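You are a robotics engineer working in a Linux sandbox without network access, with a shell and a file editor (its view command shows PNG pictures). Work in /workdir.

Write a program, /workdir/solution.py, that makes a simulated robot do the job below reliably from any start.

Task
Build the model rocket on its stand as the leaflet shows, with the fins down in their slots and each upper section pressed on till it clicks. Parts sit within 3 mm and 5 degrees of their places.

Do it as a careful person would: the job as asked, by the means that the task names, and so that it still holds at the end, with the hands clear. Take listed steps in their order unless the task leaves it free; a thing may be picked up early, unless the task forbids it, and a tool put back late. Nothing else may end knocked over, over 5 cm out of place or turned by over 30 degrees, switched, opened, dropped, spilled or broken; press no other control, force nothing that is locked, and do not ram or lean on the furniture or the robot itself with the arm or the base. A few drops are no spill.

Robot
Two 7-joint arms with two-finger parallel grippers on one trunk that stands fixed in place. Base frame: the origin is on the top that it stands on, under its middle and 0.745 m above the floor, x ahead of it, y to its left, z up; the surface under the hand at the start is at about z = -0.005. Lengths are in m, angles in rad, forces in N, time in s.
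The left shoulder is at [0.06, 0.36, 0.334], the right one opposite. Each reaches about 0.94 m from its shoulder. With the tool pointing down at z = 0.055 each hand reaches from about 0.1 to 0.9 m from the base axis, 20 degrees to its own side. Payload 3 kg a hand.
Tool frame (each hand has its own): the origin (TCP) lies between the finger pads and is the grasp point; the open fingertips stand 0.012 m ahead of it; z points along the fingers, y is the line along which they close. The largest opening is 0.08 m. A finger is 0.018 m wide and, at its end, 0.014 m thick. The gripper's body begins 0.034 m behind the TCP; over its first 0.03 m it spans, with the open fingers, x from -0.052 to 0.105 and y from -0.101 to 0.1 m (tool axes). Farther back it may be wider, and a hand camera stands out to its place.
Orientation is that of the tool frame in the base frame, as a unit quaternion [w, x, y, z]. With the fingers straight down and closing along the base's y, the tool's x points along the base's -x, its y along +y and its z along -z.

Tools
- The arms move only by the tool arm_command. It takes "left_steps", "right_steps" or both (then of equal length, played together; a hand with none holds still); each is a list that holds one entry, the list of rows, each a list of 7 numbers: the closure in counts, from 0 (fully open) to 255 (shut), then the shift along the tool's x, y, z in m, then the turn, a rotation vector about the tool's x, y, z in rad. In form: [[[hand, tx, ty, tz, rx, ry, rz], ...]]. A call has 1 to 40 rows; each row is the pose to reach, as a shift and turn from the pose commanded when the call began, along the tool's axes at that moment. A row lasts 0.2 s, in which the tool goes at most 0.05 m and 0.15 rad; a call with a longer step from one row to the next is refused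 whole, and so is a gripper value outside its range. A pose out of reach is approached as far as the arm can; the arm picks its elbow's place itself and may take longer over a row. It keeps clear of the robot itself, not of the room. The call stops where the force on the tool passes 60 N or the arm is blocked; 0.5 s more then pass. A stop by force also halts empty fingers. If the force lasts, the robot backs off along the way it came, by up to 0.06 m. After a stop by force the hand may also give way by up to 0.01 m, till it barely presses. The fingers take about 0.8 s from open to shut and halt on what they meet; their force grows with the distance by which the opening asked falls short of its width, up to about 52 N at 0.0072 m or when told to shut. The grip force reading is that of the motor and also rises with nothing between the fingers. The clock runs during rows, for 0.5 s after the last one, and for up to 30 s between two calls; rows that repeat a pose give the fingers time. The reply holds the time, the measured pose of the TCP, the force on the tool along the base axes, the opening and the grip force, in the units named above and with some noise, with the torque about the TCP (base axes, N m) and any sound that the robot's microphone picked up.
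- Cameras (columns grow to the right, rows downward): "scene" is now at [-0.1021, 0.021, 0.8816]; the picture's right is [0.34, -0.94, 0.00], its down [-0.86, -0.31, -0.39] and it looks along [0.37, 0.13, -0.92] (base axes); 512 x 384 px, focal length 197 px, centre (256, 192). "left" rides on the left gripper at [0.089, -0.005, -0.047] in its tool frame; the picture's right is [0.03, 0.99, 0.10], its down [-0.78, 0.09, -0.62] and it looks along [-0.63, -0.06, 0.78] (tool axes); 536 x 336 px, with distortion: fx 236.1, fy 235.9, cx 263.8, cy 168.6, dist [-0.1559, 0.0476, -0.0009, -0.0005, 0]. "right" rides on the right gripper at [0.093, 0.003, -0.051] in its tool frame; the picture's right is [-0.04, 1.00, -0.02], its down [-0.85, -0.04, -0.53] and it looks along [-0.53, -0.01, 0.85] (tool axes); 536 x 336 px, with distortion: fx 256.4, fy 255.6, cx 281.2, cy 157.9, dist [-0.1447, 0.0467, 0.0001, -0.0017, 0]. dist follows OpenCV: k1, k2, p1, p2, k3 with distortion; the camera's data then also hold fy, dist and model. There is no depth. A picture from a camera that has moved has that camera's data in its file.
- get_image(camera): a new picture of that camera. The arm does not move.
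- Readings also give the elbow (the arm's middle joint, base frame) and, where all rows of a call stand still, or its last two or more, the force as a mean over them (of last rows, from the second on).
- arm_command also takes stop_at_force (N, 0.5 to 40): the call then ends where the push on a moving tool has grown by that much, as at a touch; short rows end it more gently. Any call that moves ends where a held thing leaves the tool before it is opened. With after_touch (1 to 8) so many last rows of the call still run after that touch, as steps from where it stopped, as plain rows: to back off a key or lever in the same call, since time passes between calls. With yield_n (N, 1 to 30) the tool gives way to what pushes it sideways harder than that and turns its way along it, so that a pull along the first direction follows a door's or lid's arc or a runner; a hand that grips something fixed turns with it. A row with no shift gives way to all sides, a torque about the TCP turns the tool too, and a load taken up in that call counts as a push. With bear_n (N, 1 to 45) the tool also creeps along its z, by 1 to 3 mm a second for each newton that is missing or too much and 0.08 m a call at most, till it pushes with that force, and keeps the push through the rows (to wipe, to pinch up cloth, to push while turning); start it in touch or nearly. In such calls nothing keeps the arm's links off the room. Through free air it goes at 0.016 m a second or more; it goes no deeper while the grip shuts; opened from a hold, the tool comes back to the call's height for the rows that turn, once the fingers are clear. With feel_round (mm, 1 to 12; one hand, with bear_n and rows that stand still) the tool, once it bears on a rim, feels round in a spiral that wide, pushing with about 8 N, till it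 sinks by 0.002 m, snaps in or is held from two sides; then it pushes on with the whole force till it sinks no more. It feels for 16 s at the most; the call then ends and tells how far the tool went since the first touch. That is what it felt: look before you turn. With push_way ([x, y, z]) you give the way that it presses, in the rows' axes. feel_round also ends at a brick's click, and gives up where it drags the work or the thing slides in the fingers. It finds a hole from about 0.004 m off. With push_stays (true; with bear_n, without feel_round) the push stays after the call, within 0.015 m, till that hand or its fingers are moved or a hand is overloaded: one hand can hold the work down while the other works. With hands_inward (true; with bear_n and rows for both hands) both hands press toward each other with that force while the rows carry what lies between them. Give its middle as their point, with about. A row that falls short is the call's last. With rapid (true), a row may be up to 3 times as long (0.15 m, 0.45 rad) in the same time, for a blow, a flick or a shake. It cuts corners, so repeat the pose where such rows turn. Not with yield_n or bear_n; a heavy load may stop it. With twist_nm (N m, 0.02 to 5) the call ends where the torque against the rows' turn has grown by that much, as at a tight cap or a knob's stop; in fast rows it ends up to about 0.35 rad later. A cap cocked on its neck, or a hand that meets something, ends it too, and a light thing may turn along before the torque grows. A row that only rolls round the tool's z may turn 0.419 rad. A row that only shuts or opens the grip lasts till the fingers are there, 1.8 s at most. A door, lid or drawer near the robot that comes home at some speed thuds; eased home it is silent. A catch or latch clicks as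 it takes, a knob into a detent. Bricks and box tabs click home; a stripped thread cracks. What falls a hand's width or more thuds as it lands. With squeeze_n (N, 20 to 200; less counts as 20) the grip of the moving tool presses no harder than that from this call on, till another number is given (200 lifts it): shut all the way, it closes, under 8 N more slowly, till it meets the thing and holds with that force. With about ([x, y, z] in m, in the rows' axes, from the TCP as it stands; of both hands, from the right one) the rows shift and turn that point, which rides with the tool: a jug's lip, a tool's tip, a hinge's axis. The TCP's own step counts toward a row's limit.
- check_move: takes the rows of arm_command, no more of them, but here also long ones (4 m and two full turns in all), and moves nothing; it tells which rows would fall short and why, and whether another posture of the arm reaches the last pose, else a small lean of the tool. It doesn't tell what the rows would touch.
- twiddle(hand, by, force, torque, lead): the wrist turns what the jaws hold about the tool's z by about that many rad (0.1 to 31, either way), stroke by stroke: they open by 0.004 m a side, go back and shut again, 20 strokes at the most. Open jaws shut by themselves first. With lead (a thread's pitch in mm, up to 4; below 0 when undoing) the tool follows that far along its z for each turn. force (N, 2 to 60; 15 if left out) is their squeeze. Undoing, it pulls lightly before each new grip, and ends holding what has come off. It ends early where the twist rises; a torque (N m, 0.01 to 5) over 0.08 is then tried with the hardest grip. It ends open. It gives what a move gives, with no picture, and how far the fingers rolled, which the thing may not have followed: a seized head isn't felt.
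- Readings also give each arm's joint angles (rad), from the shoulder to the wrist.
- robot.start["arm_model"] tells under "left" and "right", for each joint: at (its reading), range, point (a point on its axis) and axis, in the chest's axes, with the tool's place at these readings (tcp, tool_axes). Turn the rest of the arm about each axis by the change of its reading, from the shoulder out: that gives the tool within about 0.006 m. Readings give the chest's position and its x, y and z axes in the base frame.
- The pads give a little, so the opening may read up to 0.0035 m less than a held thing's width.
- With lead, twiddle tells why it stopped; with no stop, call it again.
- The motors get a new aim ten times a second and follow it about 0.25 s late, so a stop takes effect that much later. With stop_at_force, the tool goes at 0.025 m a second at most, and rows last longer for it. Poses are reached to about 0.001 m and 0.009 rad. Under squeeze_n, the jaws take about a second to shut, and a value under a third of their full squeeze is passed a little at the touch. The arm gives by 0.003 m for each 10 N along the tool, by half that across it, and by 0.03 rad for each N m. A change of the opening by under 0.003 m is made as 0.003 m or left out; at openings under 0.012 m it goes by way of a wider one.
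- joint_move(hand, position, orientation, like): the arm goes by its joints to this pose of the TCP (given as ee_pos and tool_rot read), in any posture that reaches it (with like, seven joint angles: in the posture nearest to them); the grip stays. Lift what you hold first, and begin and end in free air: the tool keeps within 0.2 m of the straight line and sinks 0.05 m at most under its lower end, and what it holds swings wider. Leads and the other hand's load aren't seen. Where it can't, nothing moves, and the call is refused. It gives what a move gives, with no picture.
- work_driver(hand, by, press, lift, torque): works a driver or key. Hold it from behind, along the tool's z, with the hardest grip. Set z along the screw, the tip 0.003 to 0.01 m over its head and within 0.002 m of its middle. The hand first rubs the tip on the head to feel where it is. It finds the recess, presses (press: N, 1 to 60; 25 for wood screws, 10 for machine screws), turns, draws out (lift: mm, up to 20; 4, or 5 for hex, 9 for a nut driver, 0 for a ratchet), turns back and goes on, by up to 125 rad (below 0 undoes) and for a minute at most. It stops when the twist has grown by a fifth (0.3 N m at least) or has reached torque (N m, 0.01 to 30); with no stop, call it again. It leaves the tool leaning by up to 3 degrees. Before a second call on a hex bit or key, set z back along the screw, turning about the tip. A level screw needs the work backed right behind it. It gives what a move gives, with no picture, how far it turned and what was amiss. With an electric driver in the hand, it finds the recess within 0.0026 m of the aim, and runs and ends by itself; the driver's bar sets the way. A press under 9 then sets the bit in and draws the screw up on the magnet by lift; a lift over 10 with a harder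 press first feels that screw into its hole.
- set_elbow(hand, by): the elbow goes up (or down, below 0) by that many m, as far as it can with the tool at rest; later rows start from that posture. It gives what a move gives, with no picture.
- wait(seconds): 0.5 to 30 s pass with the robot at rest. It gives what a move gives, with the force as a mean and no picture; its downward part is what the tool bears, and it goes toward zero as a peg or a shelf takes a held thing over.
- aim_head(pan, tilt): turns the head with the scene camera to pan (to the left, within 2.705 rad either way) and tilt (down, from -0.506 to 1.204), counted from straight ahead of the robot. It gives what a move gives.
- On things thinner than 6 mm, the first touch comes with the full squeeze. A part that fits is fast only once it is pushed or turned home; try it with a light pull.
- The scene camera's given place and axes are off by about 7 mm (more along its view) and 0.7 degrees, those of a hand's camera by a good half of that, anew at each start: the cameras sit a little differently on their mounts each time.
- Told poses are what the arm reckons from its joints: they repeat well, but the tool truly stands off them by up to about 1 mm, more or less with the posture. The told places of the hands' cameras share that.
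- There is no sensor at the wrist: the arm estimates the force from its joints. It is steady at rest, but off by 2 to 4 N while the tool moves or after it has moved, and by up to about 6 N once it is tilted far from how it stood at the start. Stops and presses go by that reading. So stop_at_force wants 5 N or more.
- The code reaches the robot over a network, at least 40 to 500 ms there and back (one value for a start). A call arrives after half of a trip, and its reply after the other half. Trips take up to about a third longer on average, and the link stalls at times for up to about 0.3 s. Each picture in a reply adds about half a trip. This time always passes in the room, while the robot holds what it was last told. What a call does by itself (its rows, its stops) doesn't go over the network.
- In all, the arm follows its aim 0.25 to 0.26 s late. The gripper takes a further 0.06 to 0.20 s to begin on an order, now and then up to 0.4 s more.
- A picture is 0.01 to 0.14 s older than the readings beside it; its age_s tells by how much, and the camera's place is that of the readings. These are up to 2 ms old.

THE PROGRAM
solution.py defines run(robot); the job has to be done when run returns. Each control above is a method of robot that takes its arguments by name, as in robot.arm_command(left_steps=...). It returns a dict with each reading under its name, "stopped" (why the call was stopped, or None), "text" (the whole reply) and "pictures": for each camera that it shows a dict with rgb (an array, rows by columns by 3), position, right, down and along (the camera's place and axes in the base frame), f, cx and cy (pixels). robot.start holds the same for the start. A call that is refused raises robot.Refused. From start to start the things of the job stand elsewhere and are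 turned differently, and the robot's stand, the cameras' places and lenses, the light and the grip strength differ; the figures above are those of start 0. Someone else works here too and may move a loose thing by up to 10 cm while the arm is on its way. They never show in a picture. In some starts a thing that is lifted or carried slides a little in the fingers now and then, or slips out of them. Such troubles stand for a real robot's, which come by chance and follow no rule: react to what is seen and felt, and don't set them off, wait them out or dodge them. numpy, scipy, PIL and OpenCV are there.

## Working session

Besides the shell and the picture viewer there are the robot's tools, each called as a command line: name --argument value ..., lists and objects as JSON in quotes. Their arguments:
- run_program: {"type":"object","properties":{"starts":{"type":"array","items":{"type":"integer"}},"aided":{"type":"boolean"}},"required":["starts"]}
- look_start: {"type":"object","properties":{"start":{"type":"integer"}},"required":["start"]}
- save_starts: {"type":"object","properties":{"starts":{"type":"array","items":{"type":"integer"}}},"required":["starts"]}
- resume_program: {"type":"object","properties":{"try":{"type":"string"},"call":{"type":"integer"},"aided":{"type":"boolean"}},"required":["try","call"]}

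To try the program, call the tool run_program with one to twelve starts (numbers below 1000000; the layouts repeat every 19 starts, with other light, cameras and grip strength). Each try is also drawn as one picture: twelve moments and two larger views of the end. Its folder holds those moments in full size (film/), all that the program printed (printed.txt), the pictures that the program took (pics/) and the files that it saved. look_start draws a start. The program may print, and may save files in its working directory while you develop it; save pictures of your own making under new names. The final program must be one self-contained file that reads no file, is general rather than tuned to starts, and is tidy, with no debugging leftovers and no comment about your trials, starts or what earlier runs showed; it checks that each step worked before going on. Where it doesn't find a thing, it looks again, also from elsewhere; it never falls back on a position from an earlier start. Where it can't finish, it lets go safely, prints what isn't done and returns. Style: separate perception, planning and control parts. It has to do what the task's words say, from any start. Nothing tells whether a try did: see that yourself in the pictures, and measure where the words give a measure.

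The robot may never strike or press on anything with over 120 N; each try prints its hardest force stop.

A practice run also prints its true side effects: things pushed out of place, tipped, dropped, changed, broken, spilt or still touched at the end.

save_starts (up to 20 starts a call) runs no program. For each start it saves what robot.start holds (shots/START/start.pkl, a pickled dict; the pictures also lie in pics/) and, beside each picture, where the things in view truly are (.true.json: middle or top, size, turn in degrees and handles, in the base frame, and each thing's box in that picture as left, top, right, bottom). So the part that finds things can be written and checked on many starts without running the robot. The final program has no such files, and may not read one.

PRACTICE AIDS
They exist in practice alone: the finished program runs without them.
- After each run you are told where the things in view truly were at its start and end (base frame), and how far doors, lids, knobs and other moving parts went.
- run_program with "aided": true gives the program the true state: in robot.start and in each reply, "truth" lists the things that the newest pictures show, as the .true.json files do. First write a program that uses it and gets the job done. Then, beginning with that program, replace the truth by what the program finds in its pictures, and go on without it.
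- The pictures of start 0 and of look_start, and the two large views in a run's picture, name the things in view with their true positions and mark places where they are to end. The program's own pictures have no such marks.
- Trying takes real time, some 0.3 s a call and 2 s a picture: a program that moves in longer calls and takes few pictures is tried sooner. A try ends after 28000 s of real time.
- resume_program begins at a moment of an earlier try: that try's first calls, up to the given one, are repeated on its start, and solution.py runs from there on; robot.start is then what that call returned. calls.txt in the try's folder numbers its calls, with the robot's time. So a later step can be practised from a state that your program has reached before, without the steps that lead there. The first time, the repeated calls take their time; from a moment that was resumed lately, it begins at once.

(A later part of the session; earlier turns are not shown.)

```bash
cd /workdir && cat src/70_job.py
```

```text
# ======================================================================================
# CONTROL: joining a held part to the rocket
# ======================================================================================

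class Joiner:
    """Brings the part in an arm's hand from above its place down into the rocket."""

    PECKS = 20
    ENTRY = 0.0065   # a part that sinks that far past the rim of its base has entered

    def __init__(self, body, arm, station):
        self.body, self.scene, self.arm, self.load = body, body.scene, arm, arm.load
        self.kind, self.planned = PARTS[arm.load.name], station.part
        self.depth = JOINTS[self.kind].depth * MM * self.scene.size
        self.base = self.scene.base(self.kind)

    @property
    def mouth(self):
        """The part's pose as it is about to enter."""
        return raised(self.scene.seat(self.kind, self.planned, self.base), self.depth)

    def tool_over(self, gap):
        return raised(self.mouth, gap) @ inv(self.load.seen.pose)

    def offset(self, tool):
        """Where the part's foot is from the mouth, for that pose of the tool."""
        return (tool @ self.load.seen.pose - self.mouth)[:3, 3]

    def sight(self, views):
        """Adds a view and refits the base in all of them; False if they do not show the rocket."""
        views.append(self.body.look(self.arm))
        shown = self.scene.track(STAND.name, views)
        self.base = self.scene.base(self.kind, views)
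        return shown

    def line_up(self, sure):
        """Brings the part close over the mouth; sure tells that the rocket has just been seen."""
        views = []
        for gap in (0.018, 0.005):
            if not self.arm.move(self.tool_over(gap), stop_at_force=8):
                raise Moved(STAND.name)
            shown = self.sight(views)
            glimpse = len(views) == 1 and len(Trace(views[0], self.scene.rocket).points) < 80
            if not (shown or sure or glimpse):
                raise Moved(STAND.name)
            if angle_between(self.mouth[:3, 0], self.planned[:3, 0]) > 0.15:
                raise Shifted(CAN.name)

    def miss_in_touch(self):
        """How far the part is off sideways while it rests on the rim, which settles how far off the camera it is."""
        views = []
        self.sight(views)
        offset, ray = self.offset(views[0].tool), unit(self.mouth[:3, 3] - views[0].eye)
        return (offset - ray * ray[2] * offset[2] / (ray[2] ** 2 + 0.13)) * [1, 1, 0]

    def enter(self):
        """Lowers the part gently; where it lands on the rim, lifts it and tries the next likeliest spot."""
        arm, play = self.arm, (0.4 if self.kind is FIN else 1.4) * MM
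        spots = lattice([4 * play, 4 * play, 0], play / 3)
        belief = (1 + (norm(spots) / play) ** 2) ** -2.0
        target, goal, mouth = spots[0], self.tool_over(0), self.mouth
        for _ in range(self.PECKS):
            arm.move(raised(goal, 0.003))
            arm.move(raised(goal, -self.ENTRY), speed=0.006, stop_at_force=6 if self.kind is FIN else 11)
            if self.offset(arm.tool)[2] < -0.6 * self.ENTRY:
                return
            miss = self.miss_in_touch()
            if norm((self.mouth - mouth)[:2, 3]) > 0.003:
                raise Trouble(f"{self.load.name} drags the stand")
            belief *= 1 - 0.9 * np.exp(-(norm(spots - miss) / play) ** 4)
            foot = (self.offset(arm.aim) + 0.8 * (target - miss) - target) * [1, 1, 0]
            target = spots[(np.exp(-(cdist(spots, spots) / play) ** 2) @ belief).argmax()]
            goal = shift(foot + target) @ self.tool_over(0)
            arm.move(raised(arm.aim, 0.003))
        raise Trouble(f"{self.load.name} does not go in")

    def lower(self):
        """Guides the part down till it stops."""
        for force in (8, 10, 12):
            way = self.depth + self.offset(self.arm.aim)[2] + 0.008
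            if self.arm.move(raised(self.arm.aim, -way), speed=0.01, stop_at_force=force):
                raise Moved(STAND.name)
            if self.depth + self.offset(self.arm.tool)[2] < 0.0035:
                return

    def back_out(self):
        self.arm.move(raised(self.arm.aim, max(HOVER - self.offset(self.arm.aim)[2], 0.01)), speed=0.04)


def press(arm):
    """Pushes down harder and harder till something clicks; False if the fingers slide before that."""
    clicks = arm.clicks
    for force in (20, 32, 40):
        through = arm.move(raised(arm.aim, -0.005 - force * arm.GIVE), speed=0.006, stop_at_force=force)
        if through or arm.clicks > clicks:
            return arm.clicks > clicks
    touch, resting, done = arm.aim, arm.force[2], False
    for depth in np.arange(5, 20) * MM:
        done = not arm.move(raised(touch, -depth), speed=0.01) or arm.clicks > clicks or arm.force[2] - resting > 48
        if done:
            break
    arm.move(touch, speed=0.03)
    return done


# ======================================================================================
# CONTROL: handling the parts
# ======================================================================================

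class Handler:
    """Takes, carries, fits and leaves single parts."""

    def __init__(self, body):
        self.body, self.arms, self.scene, self.planner = body, body.arms, body.scene, body.planner

    def reach(self, name, station):
        """Brings the open hand to the station, keeping the thing in view on the way; returns the arm."""
        arm, planned = self.body.approach(station), self.scene.things[name]
        if not arm.reaches(station.tool):
            raise Trouble(f"the {arm.side} arm does not reach {name}")
        views = []
        for back in (0.035, 0.0):
            views.append(arm.look())
            if not self.scene.track(name, views):
                raise Moved(name)
            now = self.scene.things[name].pose
            goal = (now if planned.kind is FIN else aligned(now, planned.pose)) @ inv(planned.pose) @ station.tool
            if (abs(to_step(inv(station.tool) @ goal)) > [0.008] * 3 + [0.12] * 3).any():
                raise Shifted(name)
            short = max(back, 0.002 * station.hold.by_edges)
            arm.move(*[goal @ shift(0, 0, -way) for way in (back + 0.03, short)], stop_at_force=8)
            if norm((arm.tool - goal)[:3, 3]) > short + 0.003:
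                raise Blocked(name)
        if station.hold.by_edges:
            in_the_air = arm.move(raised(arm.aim, -0.013), speed=0.005, stop_at_force=6)
            arm.move(raised(arm.aim, 0.006 if in_the_air else 0.0008))
        return arm

    def close_on(self, arm, name, hold, part):
        """Shuts the fingers on the part and returns it as their load."""
        arm.grip(0.0)
        if abs(arm.width - hold.width + MM) > 2 * MM + 0.1 * hold.width:
            arm.grip(hold.opening)
            raise Trouble(f"the fingers have not closed on {name}")
        part = between_pads(part.at(inv(arm.tool) @ part.pose), hold)
        return Load(name, hold, part, part)

    def take(self, name, station):
        """Grips the part, lifts it and sees how it lies in the fingers; returns the arm."""
        arm = self.reach(name, station)
        arm.load = self.close_on(arm, name, station.hold, self.scene.things[name])
        del self.scene.things[name]
        arm.move(raised(arm.aim, 0.015), speed=0.03)
        arm.move(raised(arm.aim, HOVER + 0.005))
        self.body.look(arm)
        return arm

    def hand_over(self, giver, berth):
        """Passes a fin that is held by its edges to the other hand, which takes it by its faces."""
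        name, taker = giver.load.name, self.arms[other(giver.side)]
        stations = self.planner.exchange(giver.side, name, giver.load.true_hold, berth)
        if stations is None:
            raise Trouble(f"{name} cannot be passed from hand to hand")
        giving, taking = stations
        self.body.travel(giver, giving.high)
        self.body.look(giver)
        if hands_apart(giver.load.true_hold, taking.hold) < 0.003:
            raise Trouble(f"{name} has slid too far for the other hand")
        giver.move(giving.part @ giver.load.true_hold.pose)
        taker.grip(taking.hold.opening)
        self.body.steer(taker, taking.back)
        if not taker.move(taking.tool, stop_at_force=8):
            self.planner.failures.append(taking)
            raise Trouble(f"the {taker.side} hand does not get to {name}")
        taker.load, giver.load, hold = self.close_on(taker, name, taking.hold, giver.held), None, giver.load.hold
        giver.grip(hold.opening)
        giver.move(giver.aim @ shift(0, 0, -STAND_OFF))
        self.body.look(taker)
        return taker

    def carry(self, arm, berth):
        """Brings the held part over one of the berth's poses and returns that station."""
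        load = arm.load
        for _ in range(4):
            station = self.planner.place(arm.side, load.name, load.true_hold, berth, arm.q)
            if station is None:
                break
            self.body.travel(arm, station.high)
            self.body.look(arm)
            slid = (abs(to_step(load.seen.pose @ station.hold.pose)) > [0.004] * 3 + [0.06] * 3).any()
            if not slid and arm.reaches(station.tool):
                return station
            if not slid:
                self.planner.failures.append(station)
        raise Trouble(f"{load.name} cannot be brought there as it is held")

    def join(self, arm):
        """Fits the held part into the rocket, pressing it on if it is one that clicks, and lets go."""
        kind, clicks, sure = PARTS[arm.load.name], arm.clicks, False
        self.body.rise(arm)
        for last in (False, False, False, True):
            joiner = Joiner(self.body, arm, self.carry(arm, self.planner.berth(kind)))
            try:
                joiner.line_up(sure)
                joiner.enter()
                joiner.lower()
                break
            except Dropped:
                raise
            except Trouble as trouble:
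                joiner.back_out()
                if last or not isinstance(trouble, (Moved, Shifted)):
                    raise
                print(f"Looking again: {trouble}.")
                if isinstance(trouble, Moved):
                    self.body.rise(arm)
                    self.scene.lose(STAND.name)
                    self.body.search(STAND.name)
                    sure = True
        part = arm.held
        if JOINTS[kind].clicks and arm.clicks == clicks:
            press(arm)
        self.let_go(arm, part)

    def put_down(self, arm, berth):
        station = self.carry(arm, Berth(berth.poses @ spin_in(arm.load.seen, arm.load.hold), berth.costs))
        arm.move(raised(station.tool, 0.008), stop_at_force=8)
        arm.move(raised(station.tool, -0.01), speed=0.008, stop_at_force=5)
        self.let_go(arm, arm.held)

    def let_go(self, arm, part):
        """Notes where the part is, opens the fingers and draws the hand back."""
        load = arm.load
        self.scene.note(load.name, part)
        arm.load = None
        arm.grip(load.hold.opening)
        self.body.draw_back(arm)

    def free_hands(self):
        """Gets the hands clear after a failure: a part that one still holds goes onto the table."""
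        for arm in sorted(self.arms.values(), key=lambda arm: arm.load is not None):
            if arm.load is None:
                self.body.draw_back(arm)
            else:
                load = arm.load
                self.put_down(arm, self.planner.refuge(load.name, load.seen, load.hold, arm.tool[:3, 3]))

    def push_home(self, name, station):
        """Pushes down a part that sits too high or has not clicked."""
        arm = self.reach(name, station)
        clicks = arm.clicks
        if station.hold.width:
            arm.grip(0.0)
        arm.move(raised(arm.aim, -0.06), speed=0.01, stop_at_force=12)
        firm = not JOINTS[PARTS[name]].clicks or arm.clicks > clicks or press(arm)
        arm.grip(station.hold.opening)
        if not station.hold.width:
            arm.move(raised(arm.tool, 0.01), speed=0.04)
        self.body.draw_back(arm)
        if not firm:
            raise Trouble(f"the fingers slide on {name}")

    def point(self, station):
        """Brings shut fingers down at the station, onto what may lie under them; returns the arm."""
        arm = self.body.approach(station)
        if arm.move(station.tool, stop_at_force=6):
            arm.move(raised(arm.aim, -0.008), speed=0.005, stop_at_force=5)
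        if norm((arm.tool - station.tool)[:3, 3]) > 0.012:
            raise Trouble("the hand has met something")
        return arm

    def nudge(self, name, station, way):
        """Moves a part along the table: held by its ends, or with shut fingers on it or behind it."""
        arm = self.reach(name, station) if station.hold.width else self.point(station)
        arm.grip(0.0)
        arm.move(shift(way) @ arm.aim, speed=0.015, stop_at_force=20)
        arm.grip(station.hold.opening)
        self.body.draw_back(arm)

    def turn_can(self, station, motions):
        """Turns the fin can on its pin, with the fins that it has."""
        arm, scene = self.reach(STAND.name, station), self.scene
        self.close_on(arm, CAN.name, station.hold, scene.base(FIN))
        before, drift = arm.tool, shift((scene.rocket.pose - station.part)[:3, 3])
        arm.move(*drift @ motions @ inv(drift) @ arm.aim, speed=0.02, stop_at_force=15)
        scene.things[STAND.name] = scene.rocket.at(arm.tool @ inv(before) @ scene.rocket.pose)
        arm.grip(station.hold.opening)
        self.body.draw_back(arm)
        if not scene.track(STAND.name, [arm.look()]):
            raise Moved(STAND.name)


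# ======================================================================================
# CONTROL: the job
# ======================================================================================

class Builder:
    """Builds the rocket part by part, in the leaflet's order."""

    STEPS = 30            # the most that are spent on one part
    PATIENCE = 4          # after so many failures, other means are tried first
    SEATED = 0.0022       # a part that is seen less high over its place is down
    NEAR = 0.005          # one that is seen higher surely is not

    def __init__(self, robot):
        self.body = Body(robot)
        self.scene, self.planner, self.handler = self.body.scene, self.body.planner, Handler(self.body)
        self.station = None   # where the present step began
        self.pushes = 0       # how often the present part has been pushed home

    def build(self):
        self.body.explore()
        for kind in PARTS.values():
            self.planner.start_afresh()
            self.pushes = 0
            for arm in self.body.arms.values():
                arm.clicks = 0
            if not any(self.guarded(self.step, kind) for _ in range(self.STEPS)):
                raise Stuck(f"the {kind.name} could not be fitted")

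    def guarded(self, action, *arguments):
        """Runs the action and takes note of what goes wrong in it."""
        self.station = None
        try:
            return action(*arguments)
        except Trouble as trouble:
            print(f"Trying again: {trouble}.")
            self.learn_from(trouble)
            return False

    def learn_from(self, trouble):
        scene = self.scene
        if isinstance(trouble, Dropped):
            scene.note(trouble.name, trouble.arm.held)
            trouble.arm.load = None
        elif self.station and not isinstance(trouble, (Moved, Shifted)):
            self.planner.failures.append(self.station)
        if isinstance(trouble, Moved) or isinstance(trouble, (Dropped, Blocked)) and trouble.name != scene.placed:
            scene.lose(trouble.name)

    def step(self, kind):
        """Does the next thing toward fitting a part of that kind; True once it is in the rocket."""
        self.handler.free_hands()
        names = self.scene.loose(kind)
        missing = [name for name in (STAND.name, *names) if name not in self.scene.things]
        if missing:
            self.body.search(missing[0])
            return False
        if self.scene.placed:
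            return self.confirm(self.scene.placed)
        stroke = kind is FIN and self.planner.can_turn()
        if stroke:
            self.station = stroke[0]
            self.handler.turn_can(*stroke)
        else:
            self.bring(names, self.planner.berth(kind))
        return False

    def bring(self, names, berth):
        """Brings one of the parts to the berth; where that cannot be done or keeps failing, to a better spot first."""
        means = collections.deque((self.fit_one, self.move_one, self.nudge_one))
        means.rotate(-(len(self.planner.failures) // self.PATIENCE))
        if not any(attempt(names, berth) for attempt in means):
            raise Stuck(f"no hand can bring {names[0]} to its place")

    def fit_one(self, names, berth):
        """Fits one of the parts, if need be passing it from hand to hand; False if no hand can."""
        planner, handler = self.planner, self.handler
        stations = {planner.pick(name, berth): name for name in names}
        if not any(stations) and names[0] in FINS:
            stations = {planner.visit(name, edge_holds(self.scene.size)): name for name in names}
        self.station = cheapest(stations)
        if self.station:
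            arm = handler.take(stations[self.station], self.station)
            handler.join(handler.hand_over(arm, berth) if self.station.hold.by_edges else arm)
        return self.station is not None

    def move_one(self, names, berth):
        """Sets one of the parts down where a hand can take it on to the berth; False if there is no such spot."""
        for name, rest in itertools.product(names, PARTS[names[0]].rests[:2]):
            stopover = self.planner.stopover(name, rest, berth)
            self.station = stopover and self.planner.pick(name, stopover)
            if self.station:
                self.handler.put_down(self.handler.take(name, self.station), stopover)
                self.planner.failures.clear()
                return True
        return False

    def nudge_one(self, names, _):
        """Tows or pushes one of the parts toward the open; False if no hand can."""
        for name in names:
            self.station, way = self.planner.nudge(name) or (None, None)
            if self.station:
                self.handler.nudge(name, self.station, way)
                self.scene.lose(name)
                self.planner.failures.clear()
                return True
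        return False

    def inspect(self, name):
        """Looks for the part on the rocket; its height over its place."""
        scene, part, views = self.scene, self.scene.things[name], []
        target = part.at(scene.seat(part.kind, part.pose)).middle

        def suits(way):
            outward, sideways = way @ part.pose[:3, :2]
            return way[2] < 0.85 and (part.kind is not FIN or abs(sideways) > 0.35 and outward > -behind)

        for count, behind in ((1, 0.2), (2, 1.0)):
            views += self.body.look_at(target, 0.19, count, suits, views)
            shown = views and scene.track(STAND.name, views)
            found = views and scene.on_rocket(name, views)
            if found:
                scene.things[name] = found
                return (found.pose - scene.seat(part.kind, found.pose, scene.base(part.kind, views)))[2, 3]
        raise Moved(name if shown else STAND.name) if views else Trouble(f"no hand gets a view of {name}")

    def confirm(self, name):
        """Whether a part that was let go is home in the rocket; if it is not, it gets a push.

        A click or two hard pushes prove that for a part that is near its place. A can or fin may also be seen to be."""
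        height, clicks = self.inspect(name), JOINTS[PARTS[name]].clicks
        felt = self.pushes > 1 or clicks and any(arm.clicks for arm in self.body.arms.values())
        if height < self.NEAR and felt or height < self.SEATED and not clicks:
            self.scene.build_in(name)
            return True
        self.station = self.planner.visit(name, pushing_holds(self.scene.things[name]))
        if self.station is None:
            raise Trouble(f"no hand can push {name} home")
        self.handler.push_home(name, self.station)
        self.pushes += 1
        return False

    def withdraw(self):
        self.handler.free_hands()
        for arm in self.body.arms.values():
            self.body.park(arm)
        return True


def run(robot):
    builder = Builder(robot)
    try:
        builder.build()
        print("The rocket is built.")
    except (Trouble, Stuck) as trouble:
        left = [name for name in PARTS if name not in builder.scene.built]
        print(f"Not done: {', '.join(left)} not fitted, as {trouble}.")
    if not any(builder.guarded(builder.withdraw) for _ in range(3)):
        print("Not done: the hands are not clear.")
```

run_program --starts '[62,60]' --aided true

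```text
start 62: the program ran to its end; ended at 753 s after 503 calls; force stops 0; side effects: none; picture: runs/033_start62/film.png
truly, at the start (base frame, m): rocket stand middle [0.146, -0.122, 0.026], turned -5.0 degrees; fin can middle [0.28, 0.206, 0.019], turned 155.0 degrees; rocket fin middle [0.352, -0.1, 0.017], turned 11.0 degrees; rocket fin middle [0.361, -0.15, 0.017], turned 11.0 degrees; rocket fin middle [0.37, -0.199, 0.017], turned 11.0 degrees; body tube middle [0.183, 0.039, 0.011], turned -135.0 degrees; payload bay middle [0.414, -0.001, 0.009], turned 132.0 degrees; nose cone middle [0.361, 0.09, 0.004], turned -119.0 degrees; leaflet middle [0.612, -0.096, 0.118], turned -77.0 degrees; leaflet middle [0.486, 0.323, 0.118], turned 109.0 degrees; ring gear middle [0.35, -0.537, 0.006], turned -78.0 degrees; planet carrier middle [0.483, -0.514, 0.003], turned -96.0 degrees; fin holder middle [0.362, -0.15, -0.001], turned -79.0 degrees; leaflet middle [0.672, -0.536, 0.118], turned -78.0 degrees
truly, at the end (base frame, m): rocket stand middle [0.069, -0.123, 0.026], turned -4.0 degrees; fin can middle [0.069, -0.123, 0.051], turned 170.0 degrees; rocket fin middle [0.041, -0.1, 0.047], turned 140.0 degrees; rocket fin middle [0.063, -0.159, 0.047], turned -100.0 degrees; rocket fin middle [0.103, -0.111, 0.047], turned 20.0 degrees; body tube middle [0.069, -0.123, 0.115], turned 1.0 degrees; payload bay middle [0.069, -0.123, 0.181], turned 50.0 degrees; nose cone middle [0.069, -0.123, 0.233], turned 50.0 degrees
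t 753 cpu 69 calls 503 pics 78 pecks [0, 4, 0, 1, 1, 0, 0] grip 48
96 TRUE stand moved [-77.0, -1.0, 0.0]
193 push_home
700 Looking again: stand is not where it was.
745 The rocket is built.

start 60: the program ran to its end; ended at 624 s after 420 calls; force stops 0; side effects: none; picture: runs/033_start60/film.png
truly, at the start (base frame, m): rocket stand middle [0.167, 0.108, 0.029], turned -85.0 degrees; fin can middle [0.374, 0.117, 0.022], turned -165.0 degrees; body tube middle [0.352, -0.003, 0.013], turned -31.0 degrees; payload bay middle [0.18, -0.133, 0.011], turned 107.0 degrees; nose cone middle [0.336, 0.261, 0.006], turned -94.0 degrees; leaflet middle [0.556, -0.172, 0.115], turned -117.0 degrees; leaflet middle [0.643, 0.256, 0.115], turned 68.0 degrees; fin holder middle [0.285, -0.158, 0.0], turned -105.0 degrees; leaflet middle [0.428, -0.593, 0.115], turned -114.0 degrees; flight camera middle [0.874, 0.161, 0.002], turned 84.0 degrees; stub antenna middle [0.868, 0.226, 0.008], turned 37.0 degrees; planet carrier middle [0.268, -0.466, 0.005], turned -120.0 degrees; quadcopter frame middle [0.904, -0.043, 0.007], turned 68.0 degrees; flight board middle [0.942, 0.131, -0.004], turned 97.0 degrees; ring gear middle [0.176, -0.407, 0.005], turned -105.0 degrees; clear dome middle [0.978, 0.225, 0.009], turned 76.0 degrees
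truly, at the end (base frame, m): rocket stand middle [0.167, 0.108, 0.029], turned -85.0 degrees; fin can middle [0.167, 0.108, 0.055], turned -150.0 degrees; rocket fin middle [0.187, 0.142, 0.051], turned 60.0 degrees; rocket fin middle [0.186, 0.075, 0.051], turned -60.0 degrees; rocket fin middle [0.128, 0.108, 0.051], turned 180.0 degrees; body tube middle [0.167, 0.108, 0.125], turned -30.0 degrees; payload bay middle [0.167, 0.108, 0.196], turned -20.0 degrees; nose cone middle [0.167, 0.108, 0.251], turned -20.0 degrees
t 624 cpu 54 calls 420 pics 65 pecks [0, 1, 2, 0, 0, 0, 0] grip 64
616 The rocket is built.
```

```bash
cd /workdir && cat src/26_scene.py src/64_body.py
```

```text
# ======================================================================================
# PERCEPTION: what is known of the table
# ======================================================================================

FINS = ("fin 1", "fin 2", "fin 3")
PARTS = {CAN.name: CAN, **dict.fromkeys(FINS, FIN), TUBE.name: TUBE, BAY.name: BAY, CONE.name: CONE}
KIT = {HOLDER.name: HOLDER, STAND.name: STAND, **PARTS}


def swivelled(thing, angles):
    """The thing, turned by each angle about the upright through its middle."""
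    return [thing.at(T) for T in shift(thing.middle) @ turn("z", angles) @ shift(-thing.middle) @ thing.pose]


def refound(thing, views, others):
    """A resting thing, refitted near its pose, or None; the farther off, the more clearly it has to show."""
    def fitted(guess):
        return fit(guess, views, [0.002, 0.002, 0.0012, 0.004, 0.004, 0.05, 0], others)

    def merit(guess):
        return clarity(guess, views, others) - min(norm((guess.pose - thing.pose)[:3, 3]) / 0.02, 0.22)

    guesses = swivelled(thing, [0] if all(m.stands_round for m in thing.members) else [0, -0.08, 0.08, -0.16, 0.16])
    far = slide(guesses, views, lattice([0.01, 0.01, 0.001], 0.001), others, 0.1)
    start = far if merit(fitted(far)) > merit(fitted(thing)) + 0.04 else thing
    found = fitted(start.at(aligned(start.pose, slots_matched(fitted(start), views, others).pose)))
    just_gone = points_shown(found, views[-1:], others) > 100 and clarity(found, views[-1:], others) < 0.3
    return found if merit(found) > 0.48 and not just_gone else None


class Scene:
    """The table's height, the kit's size, and each thing where it was last seen.

    A part that is built in is no thing of its own any more: it belongs to the stand."""

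    def __init__(self, shoulders):
        self.floor, self.size = -0.005, 1.0
        self.robot, self.leaflets, self.clutter = trunk(shoulders), [], []
        self.things, self.lost, self.built = {}, {}, []
        self.placed = None   # a part that was left in the rocket and is still to be checked

    @property
    def rocket(self):
        return self.things[STAND.name]

    @property
    def due(self):
        """The kind of part that goes in next."""
        return list(PARTS.values())[len(self.built)]

    @property
    def yard(self):
        """The rectangle that holds the kit."""
        points = [thing.middle[:2] for thing in {**self.lost, **self.things}.values()] or [(-1, 0)]
        return np.array([np.min(points, 0), np.max(points, 0)])

    def others(self, *names):
        return self.robot + self.leaflets + [t for name, t in self.things.items() if name not in names]

    def loose(self, kind):
        """The names of the parts of that kind that are not in the rocket yet."""
        return [name for name in PARTS if PARTS[name] is kind and name not in self.built]

    def open_to(self, point, eye):
        """Whether neither the robot nor a leaflet stands between the point and the eye."""
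        return not any(thing.kind.shape.hides(thing.local(point[None]), thing.local(eye), 0.004)[0]
                       for thing in self.robot + self.leaflets)

    def base(self, kind, views=()):
        """The member of the rocket that takes a part of that kind; it has some play, which views settle."""
        members = self.rocket.members
        base = next(member for member in members if member.kind is JOINTS[kind].base)
        others = self.others(STAND.name) + [member for member in members if member is not base]
        return fit(base, views, [0.001, 0.001, 0.0007, 0.004, 0.004, 0.03, 0], others) if views else base

    def seats(self, kind, base=None):
        """The free places in the rocket for a part of that kind."""
        joint = JOINTS[kind]
        top = (base or self.base(kind)).place(0, 0, joint.seat[2] + joint.depth)
        top = frame(UP, top[:3, 0], top[:3, 3])
        down = shift(mm([joint.seat[0], 0, -joint.depth]) * self.size)
        seats = top @ turn("z", np.arange(3 if kind is FIN else 1) * THIRD) @ down
        taken = [member.pose for member in self.rocket.members if member.kind is kind]
        return np.array([T for T in seats if all(T[:3, 0] @ fin[:3, 0] < 0.5 for fin in taken)])

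    def seat(self, kind, like, base=None):
        """The free place for a part of that kind that is most like the pose."""
        seat = max(self.seats(kind, base), key=lambda T: T[:3, 0] @ like[:3, 0])
        return seat if kind is FIN else aligned(seat, like)

    def note(self, name, thing):
        """Notes where a thing is. The part that is due may be at its place in the rocket, or on its way down."""
        self.things[name] = thing
        self.lost.pop(name, None)
        if STAND.name in self.things and thing.kind is self.due:
            offset = (thing.pose - self.seat(thing.kind, thing.pose))[:3, 3]
            if norm(offset[:2]) < 0.008 and -0.01 < offset[2] < JOINTS[thing.kind].depth * MM + 0.03:
                self.placed = name

    def build_in(self, name):
        part = self.things.pop(name)
        self.things[STAND.name] = self.rocket.joined(part.at(self.seat(part.kind, part.pose)))
        self.built.append(name)
        self.placed = None

    def lose(self, name):
        """Notes that a thing is not where it was. The holder and the fins in it go together."""
        holder = self.things.get(HOLDER.name)
        rack = [member for member in (HOLDER.name, *FINS) if holder and member in self.things
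                and (abs(holder.local(self.things[member].middle)) < [0.06, 0.016, 0.035]).all()]
        for member in rack if name in rack else [name]:
            self.lost[member] = self.things.pop(member)
        self.placed = None if name == self.placed else self.placed

    def recheck(self, views, area):
        """Refits the things within the area; returns the names of those that have clearly gone."""
        known = list(self.things)
        for name in known:
            thing = self.things.get(name)
            if thing and name != self.placed and inside(area, thing.middle):
                if points_shown(thing, views, self.others(name)) > 250 and not self.track(name, views):
                    self.lose(name)
        return [name for name in known if name not in self.things]

    def track(self, name, views):
        """Refits a resting thing near its known pose; False if the views do not show it there."""
        thing = self.things[name]
        if name == STAND.name:
            thing = thing.at(frame(UP, thing.pose[:3, 0], (*thing.pose[:2, 3], self.floor)))
        found = refound(thing, views, self.others(name))
        self.things[name] = found or thing
        return found is not None

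    def gauge(self, views):
        """Takes the kit's size and the table's height from close views of the bare stand."""
        stand, others = self.rocket, self.others(STAND.name)
        sized = [Thing(STAND, stand.pose, stand.size + change) for change in np.arange(-3, 4) * 0.012]
        stand = slide(sized, views, lattice([0.005] * 3, 0.001), others)
        stand = self.things[STAND.name] = fit(stand, views, [0.003, 0.003, 0.003, 0, 0, 0, 0.02], others)
        for name, thing in self.things.items():
            if thing is not stand:
                sized = Thing(thing.kind, thing.pose, thing.size if thing.kind is HOLDER else stand.size)
                offset = np.r_[(thing.middle - sized.middle)[:2], stand.pose[2, 3] - self.floor]
                self.things[name] = sized.at(shift(offset) @ thing.pose)
        self.floor, self.size = stand.pose[2, 3], stand.size

    def survey(self, views, names, area=WORK_AREA):
        """Adds what the views show, within the area, of those of the named things that are missing."""
        order = (HOLDER.name, STAND.name, *FINS, TUBE.name, CONE.name, BAY.name, CAN.name)
        for name in sorted(order, key=lambda name: name in FINS and name in self.lost):
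            wanted = name in names or name == HOLDER.name and set(names) & set(FINS)
            thing = wanted and name not in self.things and self.seek(name, views, area)
            if thing:
                if name == STAND.name and name not in self.lost:
                    self.floor, self.size = thing.pose[2, 3], thing.size
                self.note(name, thing)
                self.clutter = [lump for lump in self.clutter if norm(lump.middle - thing.middle) > thing.reach]

    def seek(self, name, views, area):
        kind, others, former = KIT[name], self.others(), self.lost.get(name)
        if kind is FIN and HOLDER.name in self.things:
            fin = fin_in_holder(self.things[HOLDER.name], self.size, views, others)
            if fin or not former:
                return fin
        if former and name in PARTS and area is not WORK_AREA:
            may_sit = kind is self.due and STAND.name in self.things and inside(area, self.rocket.middle)
            return (find_fallen(kind, self.size, self.floor, views, others, area)
                    or may_sit and self.on_rocket(name, views))
        if former:
            return (name not in PARTS and refound(former, views, others)
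                    or find(former.kind, former.size, self.floor, views, others, area))
        gauged = STAND.name in self.things and kind is not HOLDER
        return find(kind, self.size, self.floor, views, others, area, (0.001, 0) if gauged else (0.004, 0.04))

    def on_rocket(self, name, views):
        """The part as it sits at or over a free place in the rocket, or None."""
        kind, best, best_merit = PARTS[name], None, 0.7
        others = self.others(name, STAND.name) + (self.rocket.members if kind is FIN else [])
        depth, former = JOINTS[kind].depth * MM * self.size, {**self.lost, **self.things}[name]
        for seat in self.seats(kind, self.base(kind, views)):
            seat = aligned(seat, former.pose) if former.stands_round else seat
            part = Thing(kind, raised(seat, depth / 2 - 0.0025), self.size)
            part = slide([part], views, lattice([0.001, 0.001, depth / 2], 0.001), others)
            part = slots_matched(slide([part], views, lattice([0.0014] * 3, 0.0007), others), views, others)
            over_seat = shift((seat - part.pose)[:3, 3] * [1, 1, 0]) @ part.pose
            part = fit(part, views, [0.0003, 0.0003, 0.004, 0.01, 0.01, 0.03, 0], others, over_seat, over_seat)
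            merit = clarity(part, views, others) if kind is CAN else likeness(part, views, others, 100)
            if merit > best_merit:
                best, best_merit = part, merit
        return best


# ======================================================================================
# CONTROL: getting about and looking round
# ======================================================================================

class Body:
    """Both arms. One works while the other is parked."""

    def __init__(self, robot):
        readings = dict(robot.start)
        self.arms = {side: Arm(robot, side, readings) for side in SIDES}
        self.scene = Scene([arm.kin.shoulder for arm in self.arms.values()])
        self.planner = Planner(self.scene, {side: arm.kin for side, arm in self.arms.items()})
        self.random = np.random.default_rng(0)

    @property
    def lookers(self):
        """The arms that may go and look: while a hand holds a part, only that one."""
        return [arm for arm in self.arms.values() if arm.load] or list(self.arms.values())

    def space(self, arm, opening=None):
        mate, load = self.arms[other(arm.side)], arm.load and arm.load.seen
        opening = arm.width if opening is None or load else opening
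        return self.planner.space(arm.side, opening, None, load, arm_obstacle(mate.kin, mate.q))

    def parked(self, arm):
        return norm((arm.tool - arm.kin.tool(self.planner.parking(arm.side)))[:3, 3]) < 0.02

    def park(self, arm):
        if not self.parked(arm):
            self.steer(arm, self.planner.parking(arm.side))

    def travel(self, arm, goal):
        self.park(self.arms[other(arm.side)])
        self.steer(arm, goal)

    def approach(self, station):
        """Brings a free hand to the station's stand-off; its fingers move only where they meet nothing."""
        arm = self.arms[station.side]
        if self.space(arm, station.hold.opening).hand_clearance(arm.tool, table=False) < 0.005:
            self.park(arm)
        arm.grip(station.hold.opening)
        self.travel(arm, station.back)
        return arm

    def route(self, arm, goal):
        """A way to the posture through the most cautious space that has one, or None."""
        plain, ends = self.space(arm), np.array([arm.q, goal])
        spaces = [self.planner.wary(plain)]
        if arm.load:
            spaces = [self.planner.fenced(space, ends) for space in spaces + [plain]]
        searches = [(space, Router.ROOM, 100) for space in spaces if space.clearance(ends).min() > 0.004]
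        searches += [(plain, Router.ROOM, 400), (plain, 0.008, 1200)]
        ways = (Router(space, ends, self.random, room).find(tries) for space, room, tries in searches)
        return next(filter(None, ways), None)

    def steer(self, arm, goal):
        """Brings the arm to a posture through free space, with a new way whenever it strays."""
        longest = 4.0
        for _ in range(6):
            way = self.route(arm, goal)
            if way is None:
                break
            for q in [q for a, b in zip(way, way[1:]) for q in hops(arm.kin, a, b, longest)]:
                length = abs(arm.q - q).max()
                if not arm.hop(q) or abs(arm.q - q).max() > 0.4:
                    longest = max(0.6 * length, 0.2)
                    break
            if abs(arm.aim - arm.kin.tool(goal)).max() < MM:
                return
        raise Trouble(f"the {arm.side} arm finds no way")

    def free_run(self, arm, way):
        """Poses along a straight way from the hand, and their postures, as far as that gets no tighter."""
        space = self.space(arm)
        tools = np.array(between(arm.aim, shift(way) @ arm.aim, 0.016, 1))
        postures = space.run(arm.q, tools, min(space.clearance(arm.q[None])[0] - MM, 2 * MM), 0.05)
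        return tools[:len(postures)], postures

    def draw_back(self, arm):
        """Moves a hand that is close to something back along its fingers or, where there is no room, upward."""
        ways = STAND_OFF * unit([-arm.aim[:3, 2], UP - arm.aim[:3, 2], UP])
        tools = max((self.free_run(arm, way)[0] for way in ways), key=len)
        if len(tools) and self.space(arm).clearance(arm.q[None])[0] < Router.ROOM:
            arm.move(tools[-1], speed=0.06)

    def rise(self, arm):
        """Lifts the hand out of the room that the rocket may take, if it can."""
        tools, postures = self.free_run(arm, 0.27 * UP)
        clear = self.planner.wary(self.space(arm)).clearance(np.vstack([arm.q, postures])) > 0.008
        if clear.argmax() > 0 and arm.reaches(tools[clear.argmax() - 1]):
            arm.move(tools[clear.argmax() - 1], speed=0.2)

    def ranked(self, arm, postures):
        """The free ones of the postures as (cost, arm, posture); the nearer and freer, the cheaper."""
        room = self.space(arm, arm.FULL_OPENING).clearance(postures)
        costs = norm(postures - arm.q) + 2 * self.parked(arm) + 10 * shortfall(room, 0.04)
        costs += 4 * shortfall(arm.kin.slack(postures), 0.6) + 0.3 * np.sum(postures[:, [2, 4]] ** 2, 1)
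        return [(costs[i], arm, postures[i]) for i in np.flatnonzero(room > 0.015)]

    def look_from(self, choices):
        """A view from one of the cheapest of the ranked postures, in a list; empty if none is reached."""
        for _, arm, q in sorted(choices, key=lambda choice: choice[0])[:15:5]:
            try:
                self.travel(arm, q)
                arm.grip(0.0 if arm.load else arm.FULL_OPENING)
                return [self.look(arm)]
            except Dropped:
                raise
            except Trouble as trouble:
                print(f"Trying another viewpoint: {trouble}.")
        return []

    def look(self, arm):
        """A view from the arm's camera. A held part is refitted in it, and hides what is behind."""
        view, load = arm.look(), arm.load
        if load:
            load.seen, slid = GripFit(load.taken, view, self.scene.others()).solve()
            load.taken = load.seen if slid else load.taken
            view.screens.append(load.seen.at(view.tool @ load.seen.pose))
        return view

    def look_at(self, target, distance, count=3, suits=lambda way: True, earlier=()):
        """Up to that many views of the target, from other sides than each other and the earlier ones."""
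        views = []

        def fresh(way):
            return suits(way) and all(angle_between(way, view.eye - target) > 0.65 for view in (*earlier, *views))

        for far in (1, 1, 1, 1.3, 1.6, 2)[3 - count:]:
            if len(views) < count:
                views += self.look_from([choice for arm in self.lookers for choice in self.ranked(
                    arm, self.planner.lookouts(arm.side, arm.mount, target, distance * far, fresh, arm.load))])
        return views

    def overview(self, arm):
        """Views of the arm's half of the table from high above."""
        return [view for postures in self.planner.survey_postures(arm.side, arm.mount)
                for view in self.look_from(self.ranked(arm, postures))]

    def explore(self):
        """Calibrates the hands' cameras and finds the kit and what stands round it."""
        scene, views = self.scene, {}
        for side, arm in self.arms.items():
            arm.move(raised(arm.aim, max(0.01, 0.47 - arm.aim[2, 3])), speed=0.2)
            views[side] = [arm.look()]
        for side, arm in self.arms.items():
            views[side] += self.overview(arm)
            arm.mount = calibrate_mount(views[side])
            for view in views[side]:
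                view.place(view.tool @ arm.mount)
        views = sum(views.values(), [])
        scene.leaflets = find_leaflets(scene.floor, views)
        scene.survey(views, KIT)
        scene.clutter = find_clutter(scene.floor, views, scene.others())
        for _ in range(3):
            self.search(STAND.name)
            views = self.stereo_views(scene.rocket.middle)
            if views and scene.track(STAND.name, views):
                return scene.gauge(views) if len(views) > 1 else None
            scene.lose(STAND.name)
        raise Stuck("the stand cannot be made out")

    def stereo_views(self, target):
        """A view of the target and more from either side with the hand not turned: they give true sizes."""
        views = self.look_at(target, 0.19, 1)
        arm = min(self.arms.values(), key=self.parked)
        for aside in (shift(0, 0.09, 0), shift(0, -0.09, 0), shift(0.08, 0, 0), shift(-0.08, 0, 0)):
            if 0 < len(views) < 3:
                views += self.look_from(self.ranked(arm, arm.kin.postures(views[0].tool @ aside[None], 60, 0.15)[0]))
        return views

    def search(self, name):
        """Looks for a missing thing: where it was last seen, then all over the table, then into its corners."""
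        scene = self.scene
        hint = scene.lost.get(name) or name in FINS and scene.things.get(HOLDER.name)
        names = scene.loose(FIN) if name in FINS else [name]
        if name not in scene.things and hint:
            self.search_round(names, hint.middle)
        if name not in scene.things:
            scene.survey([view for arm in self.lookers for view in self.overview(arm)], names)
            if name in scene.things:
                scene.lose(name)
                self.search_round(names, scene.lost[name].middle)
        for spot in itertools.product((0.35, 0.1), (0, 0.2, -0.2, 0.5, -0.5)):
            if name not in scene.things:
                self.search_round(names, np.array(spot))
        if name not in scene.things:
            raise Stuck(f"{name} is nowhere to be seen")

    def search_round(self, names, spot):
        """Looks round a spot from three sides. The stand is so large that one may do."""
        views, area = [], around(spot, 0.2)
        for count in (1, 2) if STAND.name in names else (3,):
            views += self.look_at(np.r_[spot[:2], self.scene.floor + 0.02], 0.33, count, earlier=views)
            if views:
                self.scene.survey(views, names + self.scene.recheck(views, area), area)
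            if all(name in self.scene.things for name in names):
                return
```

```bash
cd /workdir && ls runs/032_start62 runs/032_start62/pics | head -70; cat runs/032_start62/pics/$(ls runs/032_start62/pics | grep json | head -1); cat src/60_arm.py
```

```text
runs/032_start62:
calls.txt
film
film.png
pics
printed.txt
solution.py

runs/032_start62/pics:
000_left.json
000_left.png
000_right.json
000_right.png
000_scene.json
000_scene.png
003_left.json
003_left.png
007_right.json
007_right.png
012_left.json
012_left.png
016_left.json
016_left.png
020_left.json
020_left.png
022_left.json
022_left.png
024_left.json
024_left.png
028_left.json
028_left.png
033_right.json
033_right.png
037_right.json
037_right.png
039_right.json
039_right.png
041_right.json
041_right.png
045_right.json
045_right.png
049_right.json
049_right.png
059_left.json
059_left.png
062_left.json
062_left.png
066_left.json
066_left.png
068_left.json
068_left.png
071_left.json
071_left.png
{"position": [0.4658, 0.0625, 0.3498], "right": [0.0924, 0.9956, 0.0136], "down": [0.8078, -0.083, 0.5836], "along": [0.5821, -0.0429, -0.812], "f": 261.4, "cx": 263.5, "cy": 160.3, "fy": 261.2, "dist": [-0.1236, 0.0249, -0.0004, 0.0001, 0], "model": "radial", "age_s": 0.051}# ======================================================================================
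# CONTROL: one arm
# ======================================================================================

class Trouble(Exception):
    """A step did not work."""


class Dropped(Trouble):
    """The part has left the hand."""

    def __init__(self, arm):
        super().__init__(f"{arm.load.name} has slipped out of the fingers")
        self.arm, self.name = arm, arm.load.name


class Moved(Trouble):
    """A thing is not where it was last seen."""

    def __init__(self, name):
        super().__init__(f"{name} is not where it was")
        self.name = name


class Shifted(Trouble):
    """A thing was seen so far from where it was thought to be that the plan no longer holds."""

    def __init__(self, name):
        super().__init__(f"{name} lies a little otherwise")


class Blocked(Trouble):
    """The hand has met something that should not be there."""

    def __init__(self, name):
        super().__init__(f"the hand has met something before {name}")
        self.name = name


class Stuck(Exception):
    """The job cannot go on."""


@dataclasses.dataclass
class Load:
    """A part in the hand, given in the tool frame: as it was taken, and as it was last seen."""

    name: str
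    hold: Hold
    taken: Thing
    seen: Thing

    @property
    def true_hold(self):
        return dataclasses.replace(self.hold, pose=inv(self.seen.pose))


class Arm:
    """Moves one arm and its gripper and takes pictures with its camera."""

    FULL_OPENING = 0.08
    MOST_ROWS = 40
    GIVE = 0.33 * MM   # how far the arm gives for each newton, at most

    def __init__(self, robot, side, readings):
        self.robot, self.side, self.readings = robot, side, readings
        self.kin = Kinematics(robot.start, side)
        self.mount = self.told_mount = inv(self.tool) @ told_pose(robot.start["pictures"][side])
        self.aim, self.opening = self.tool, self.FULL_OPENING
        self.load, self.clicks = None, 0

    def reading(self, name):
        return np.array(self.readings[f"{self.side}_{name}"])

    @property
    def tool(self):
        return pose(Rotation.from_quat(np.roll(self.reading("tool_rot"), -1)).as_matrix(),
                    self.reading("ee_pos"))

    @property
    def q(self):
        return self.kin.from_reading(self.reading("joint angles"))

    @property
    def width(self):
        return float(self.reading("width"))

    @property
    def force(self):
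        return self.reading("ft_force")

    def note(self, reply):
        """Takes in a reply's readings and sounds; tells whether the call ran to its end."""
        self.readings.update(reply)
        self.clicks += bool(re.search(r"heard:.*(snap|click)", reply["text"]))
        return not reply["stopped"]

    @property
    def held(self):
        """The part in the hand, in the base frame."""
        return self.load.seen.at(self.tool @ self.load.seen.pose)

    def check_load(self, stopped):
        if self.load and stopped:
            self.rest()
        if self.load and self.width < 0.35 * self.load.hold.width:
            raise Dropped(self)

    def steps(self, poses):
        closure = round(255 * (1 - self.opening / self.FULL_OPENING))
        return {f"{self.side}_steps": [[[closure] + to_step(inv(self.aim) @ T).tolist() for T in poses]]}

    def play(self, poses, **options):
        """Runs through the tool poses, one row each; False if the hand was stopped on the way."""
        for first in range(0, len(poses), self.MOST_ROWS):
            rows = poses[first:first + self.MOST_ROWS]
            through = self.note(self.robot.arm_command(**self.steps(rows), **options))
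            short = "out of reach" in self.readings["text"] and norm((self.tool - rows[-1])[:3, 3]) > 2 * MM
            self.aim = self.tool if short else rows[-1] if through else self.nearest_on([self.aim, *rows])
            self.check_load(not through)
            if short and through:
                raise Trouble(f"the {self.side} arm does not reach that far")
            if not through:
                return False
        return True

    def nearest_on(self, way):
        """The pose on the way at which the robot holds the tool after a stop."""
        poses = np.array([T for A, B in zip(way, way[1:]) for T in between(A, B, 0.1 * MM, 0.005)])
        return poses[norm((poses - self.tool)[:, :3] @ np.diag([0.05] * 3 + [1])).sum(1).argmin()]

    def move(self, *goals, speed=0.1, **options):
        """Goes on straight ways through the goals; False if the hand was stopped."""
        legs = zip((self.aim, *goals), goals)
        return self.play([T for A, B in legs for T in between(A, B, 0.2 * speed, 0.1)], **options)

    def reaches(self, *goals):
        return "fall short" not in self.robot.check_move(**self.steps(goals))["text"]

    def grip(self, opening):
        if opening != self.opening:
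            self.opening = opening
            self.play([self.aim] * 2)

    def hop(self, q):
        """Goes to the posture by the joints; False if the robot refuses that."""
        T = self.kin.tool(q)
        try:
            through = self.note(self.robot.joint_move(
                hand=self.side, position=T[:3, 3].tolist(), like=self.kin.to_reading(q).tolist(),
                orientation=np.roll(Rotation.from_matrix(T[:3, :3]).as_quat(), 1).tolist()))
        except self.robot.Refused:
            return False
        self.aim = T if through else self.tool
        self.check_load(not through)
        if not through:
            raise Trouble(f"the {self.side} arm was stopped on its way")
        return True

    def rest(self, seconds=0.5):
        self.note(self.robot.wait(seconds=seconds))

    def look(self):
        """A view from the hand's camera, taken while the hand stands still."""
        for _ in range(3):
            self.rest()
            picture = self.robot.get_image(camera=self.side)["pictures"][self.side]
            tool = told_pose(picture) @ inv(self.told_mount)
            if (abs(to_step(inv(self.tool) @ tool)) < [0.4 * MM] * 3 + [0.004] * 3).all():
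                break
        self.check_load(False)
        view = View(picture, tool, self.width)
        view.place(tool @ self.mount)
        return view
```

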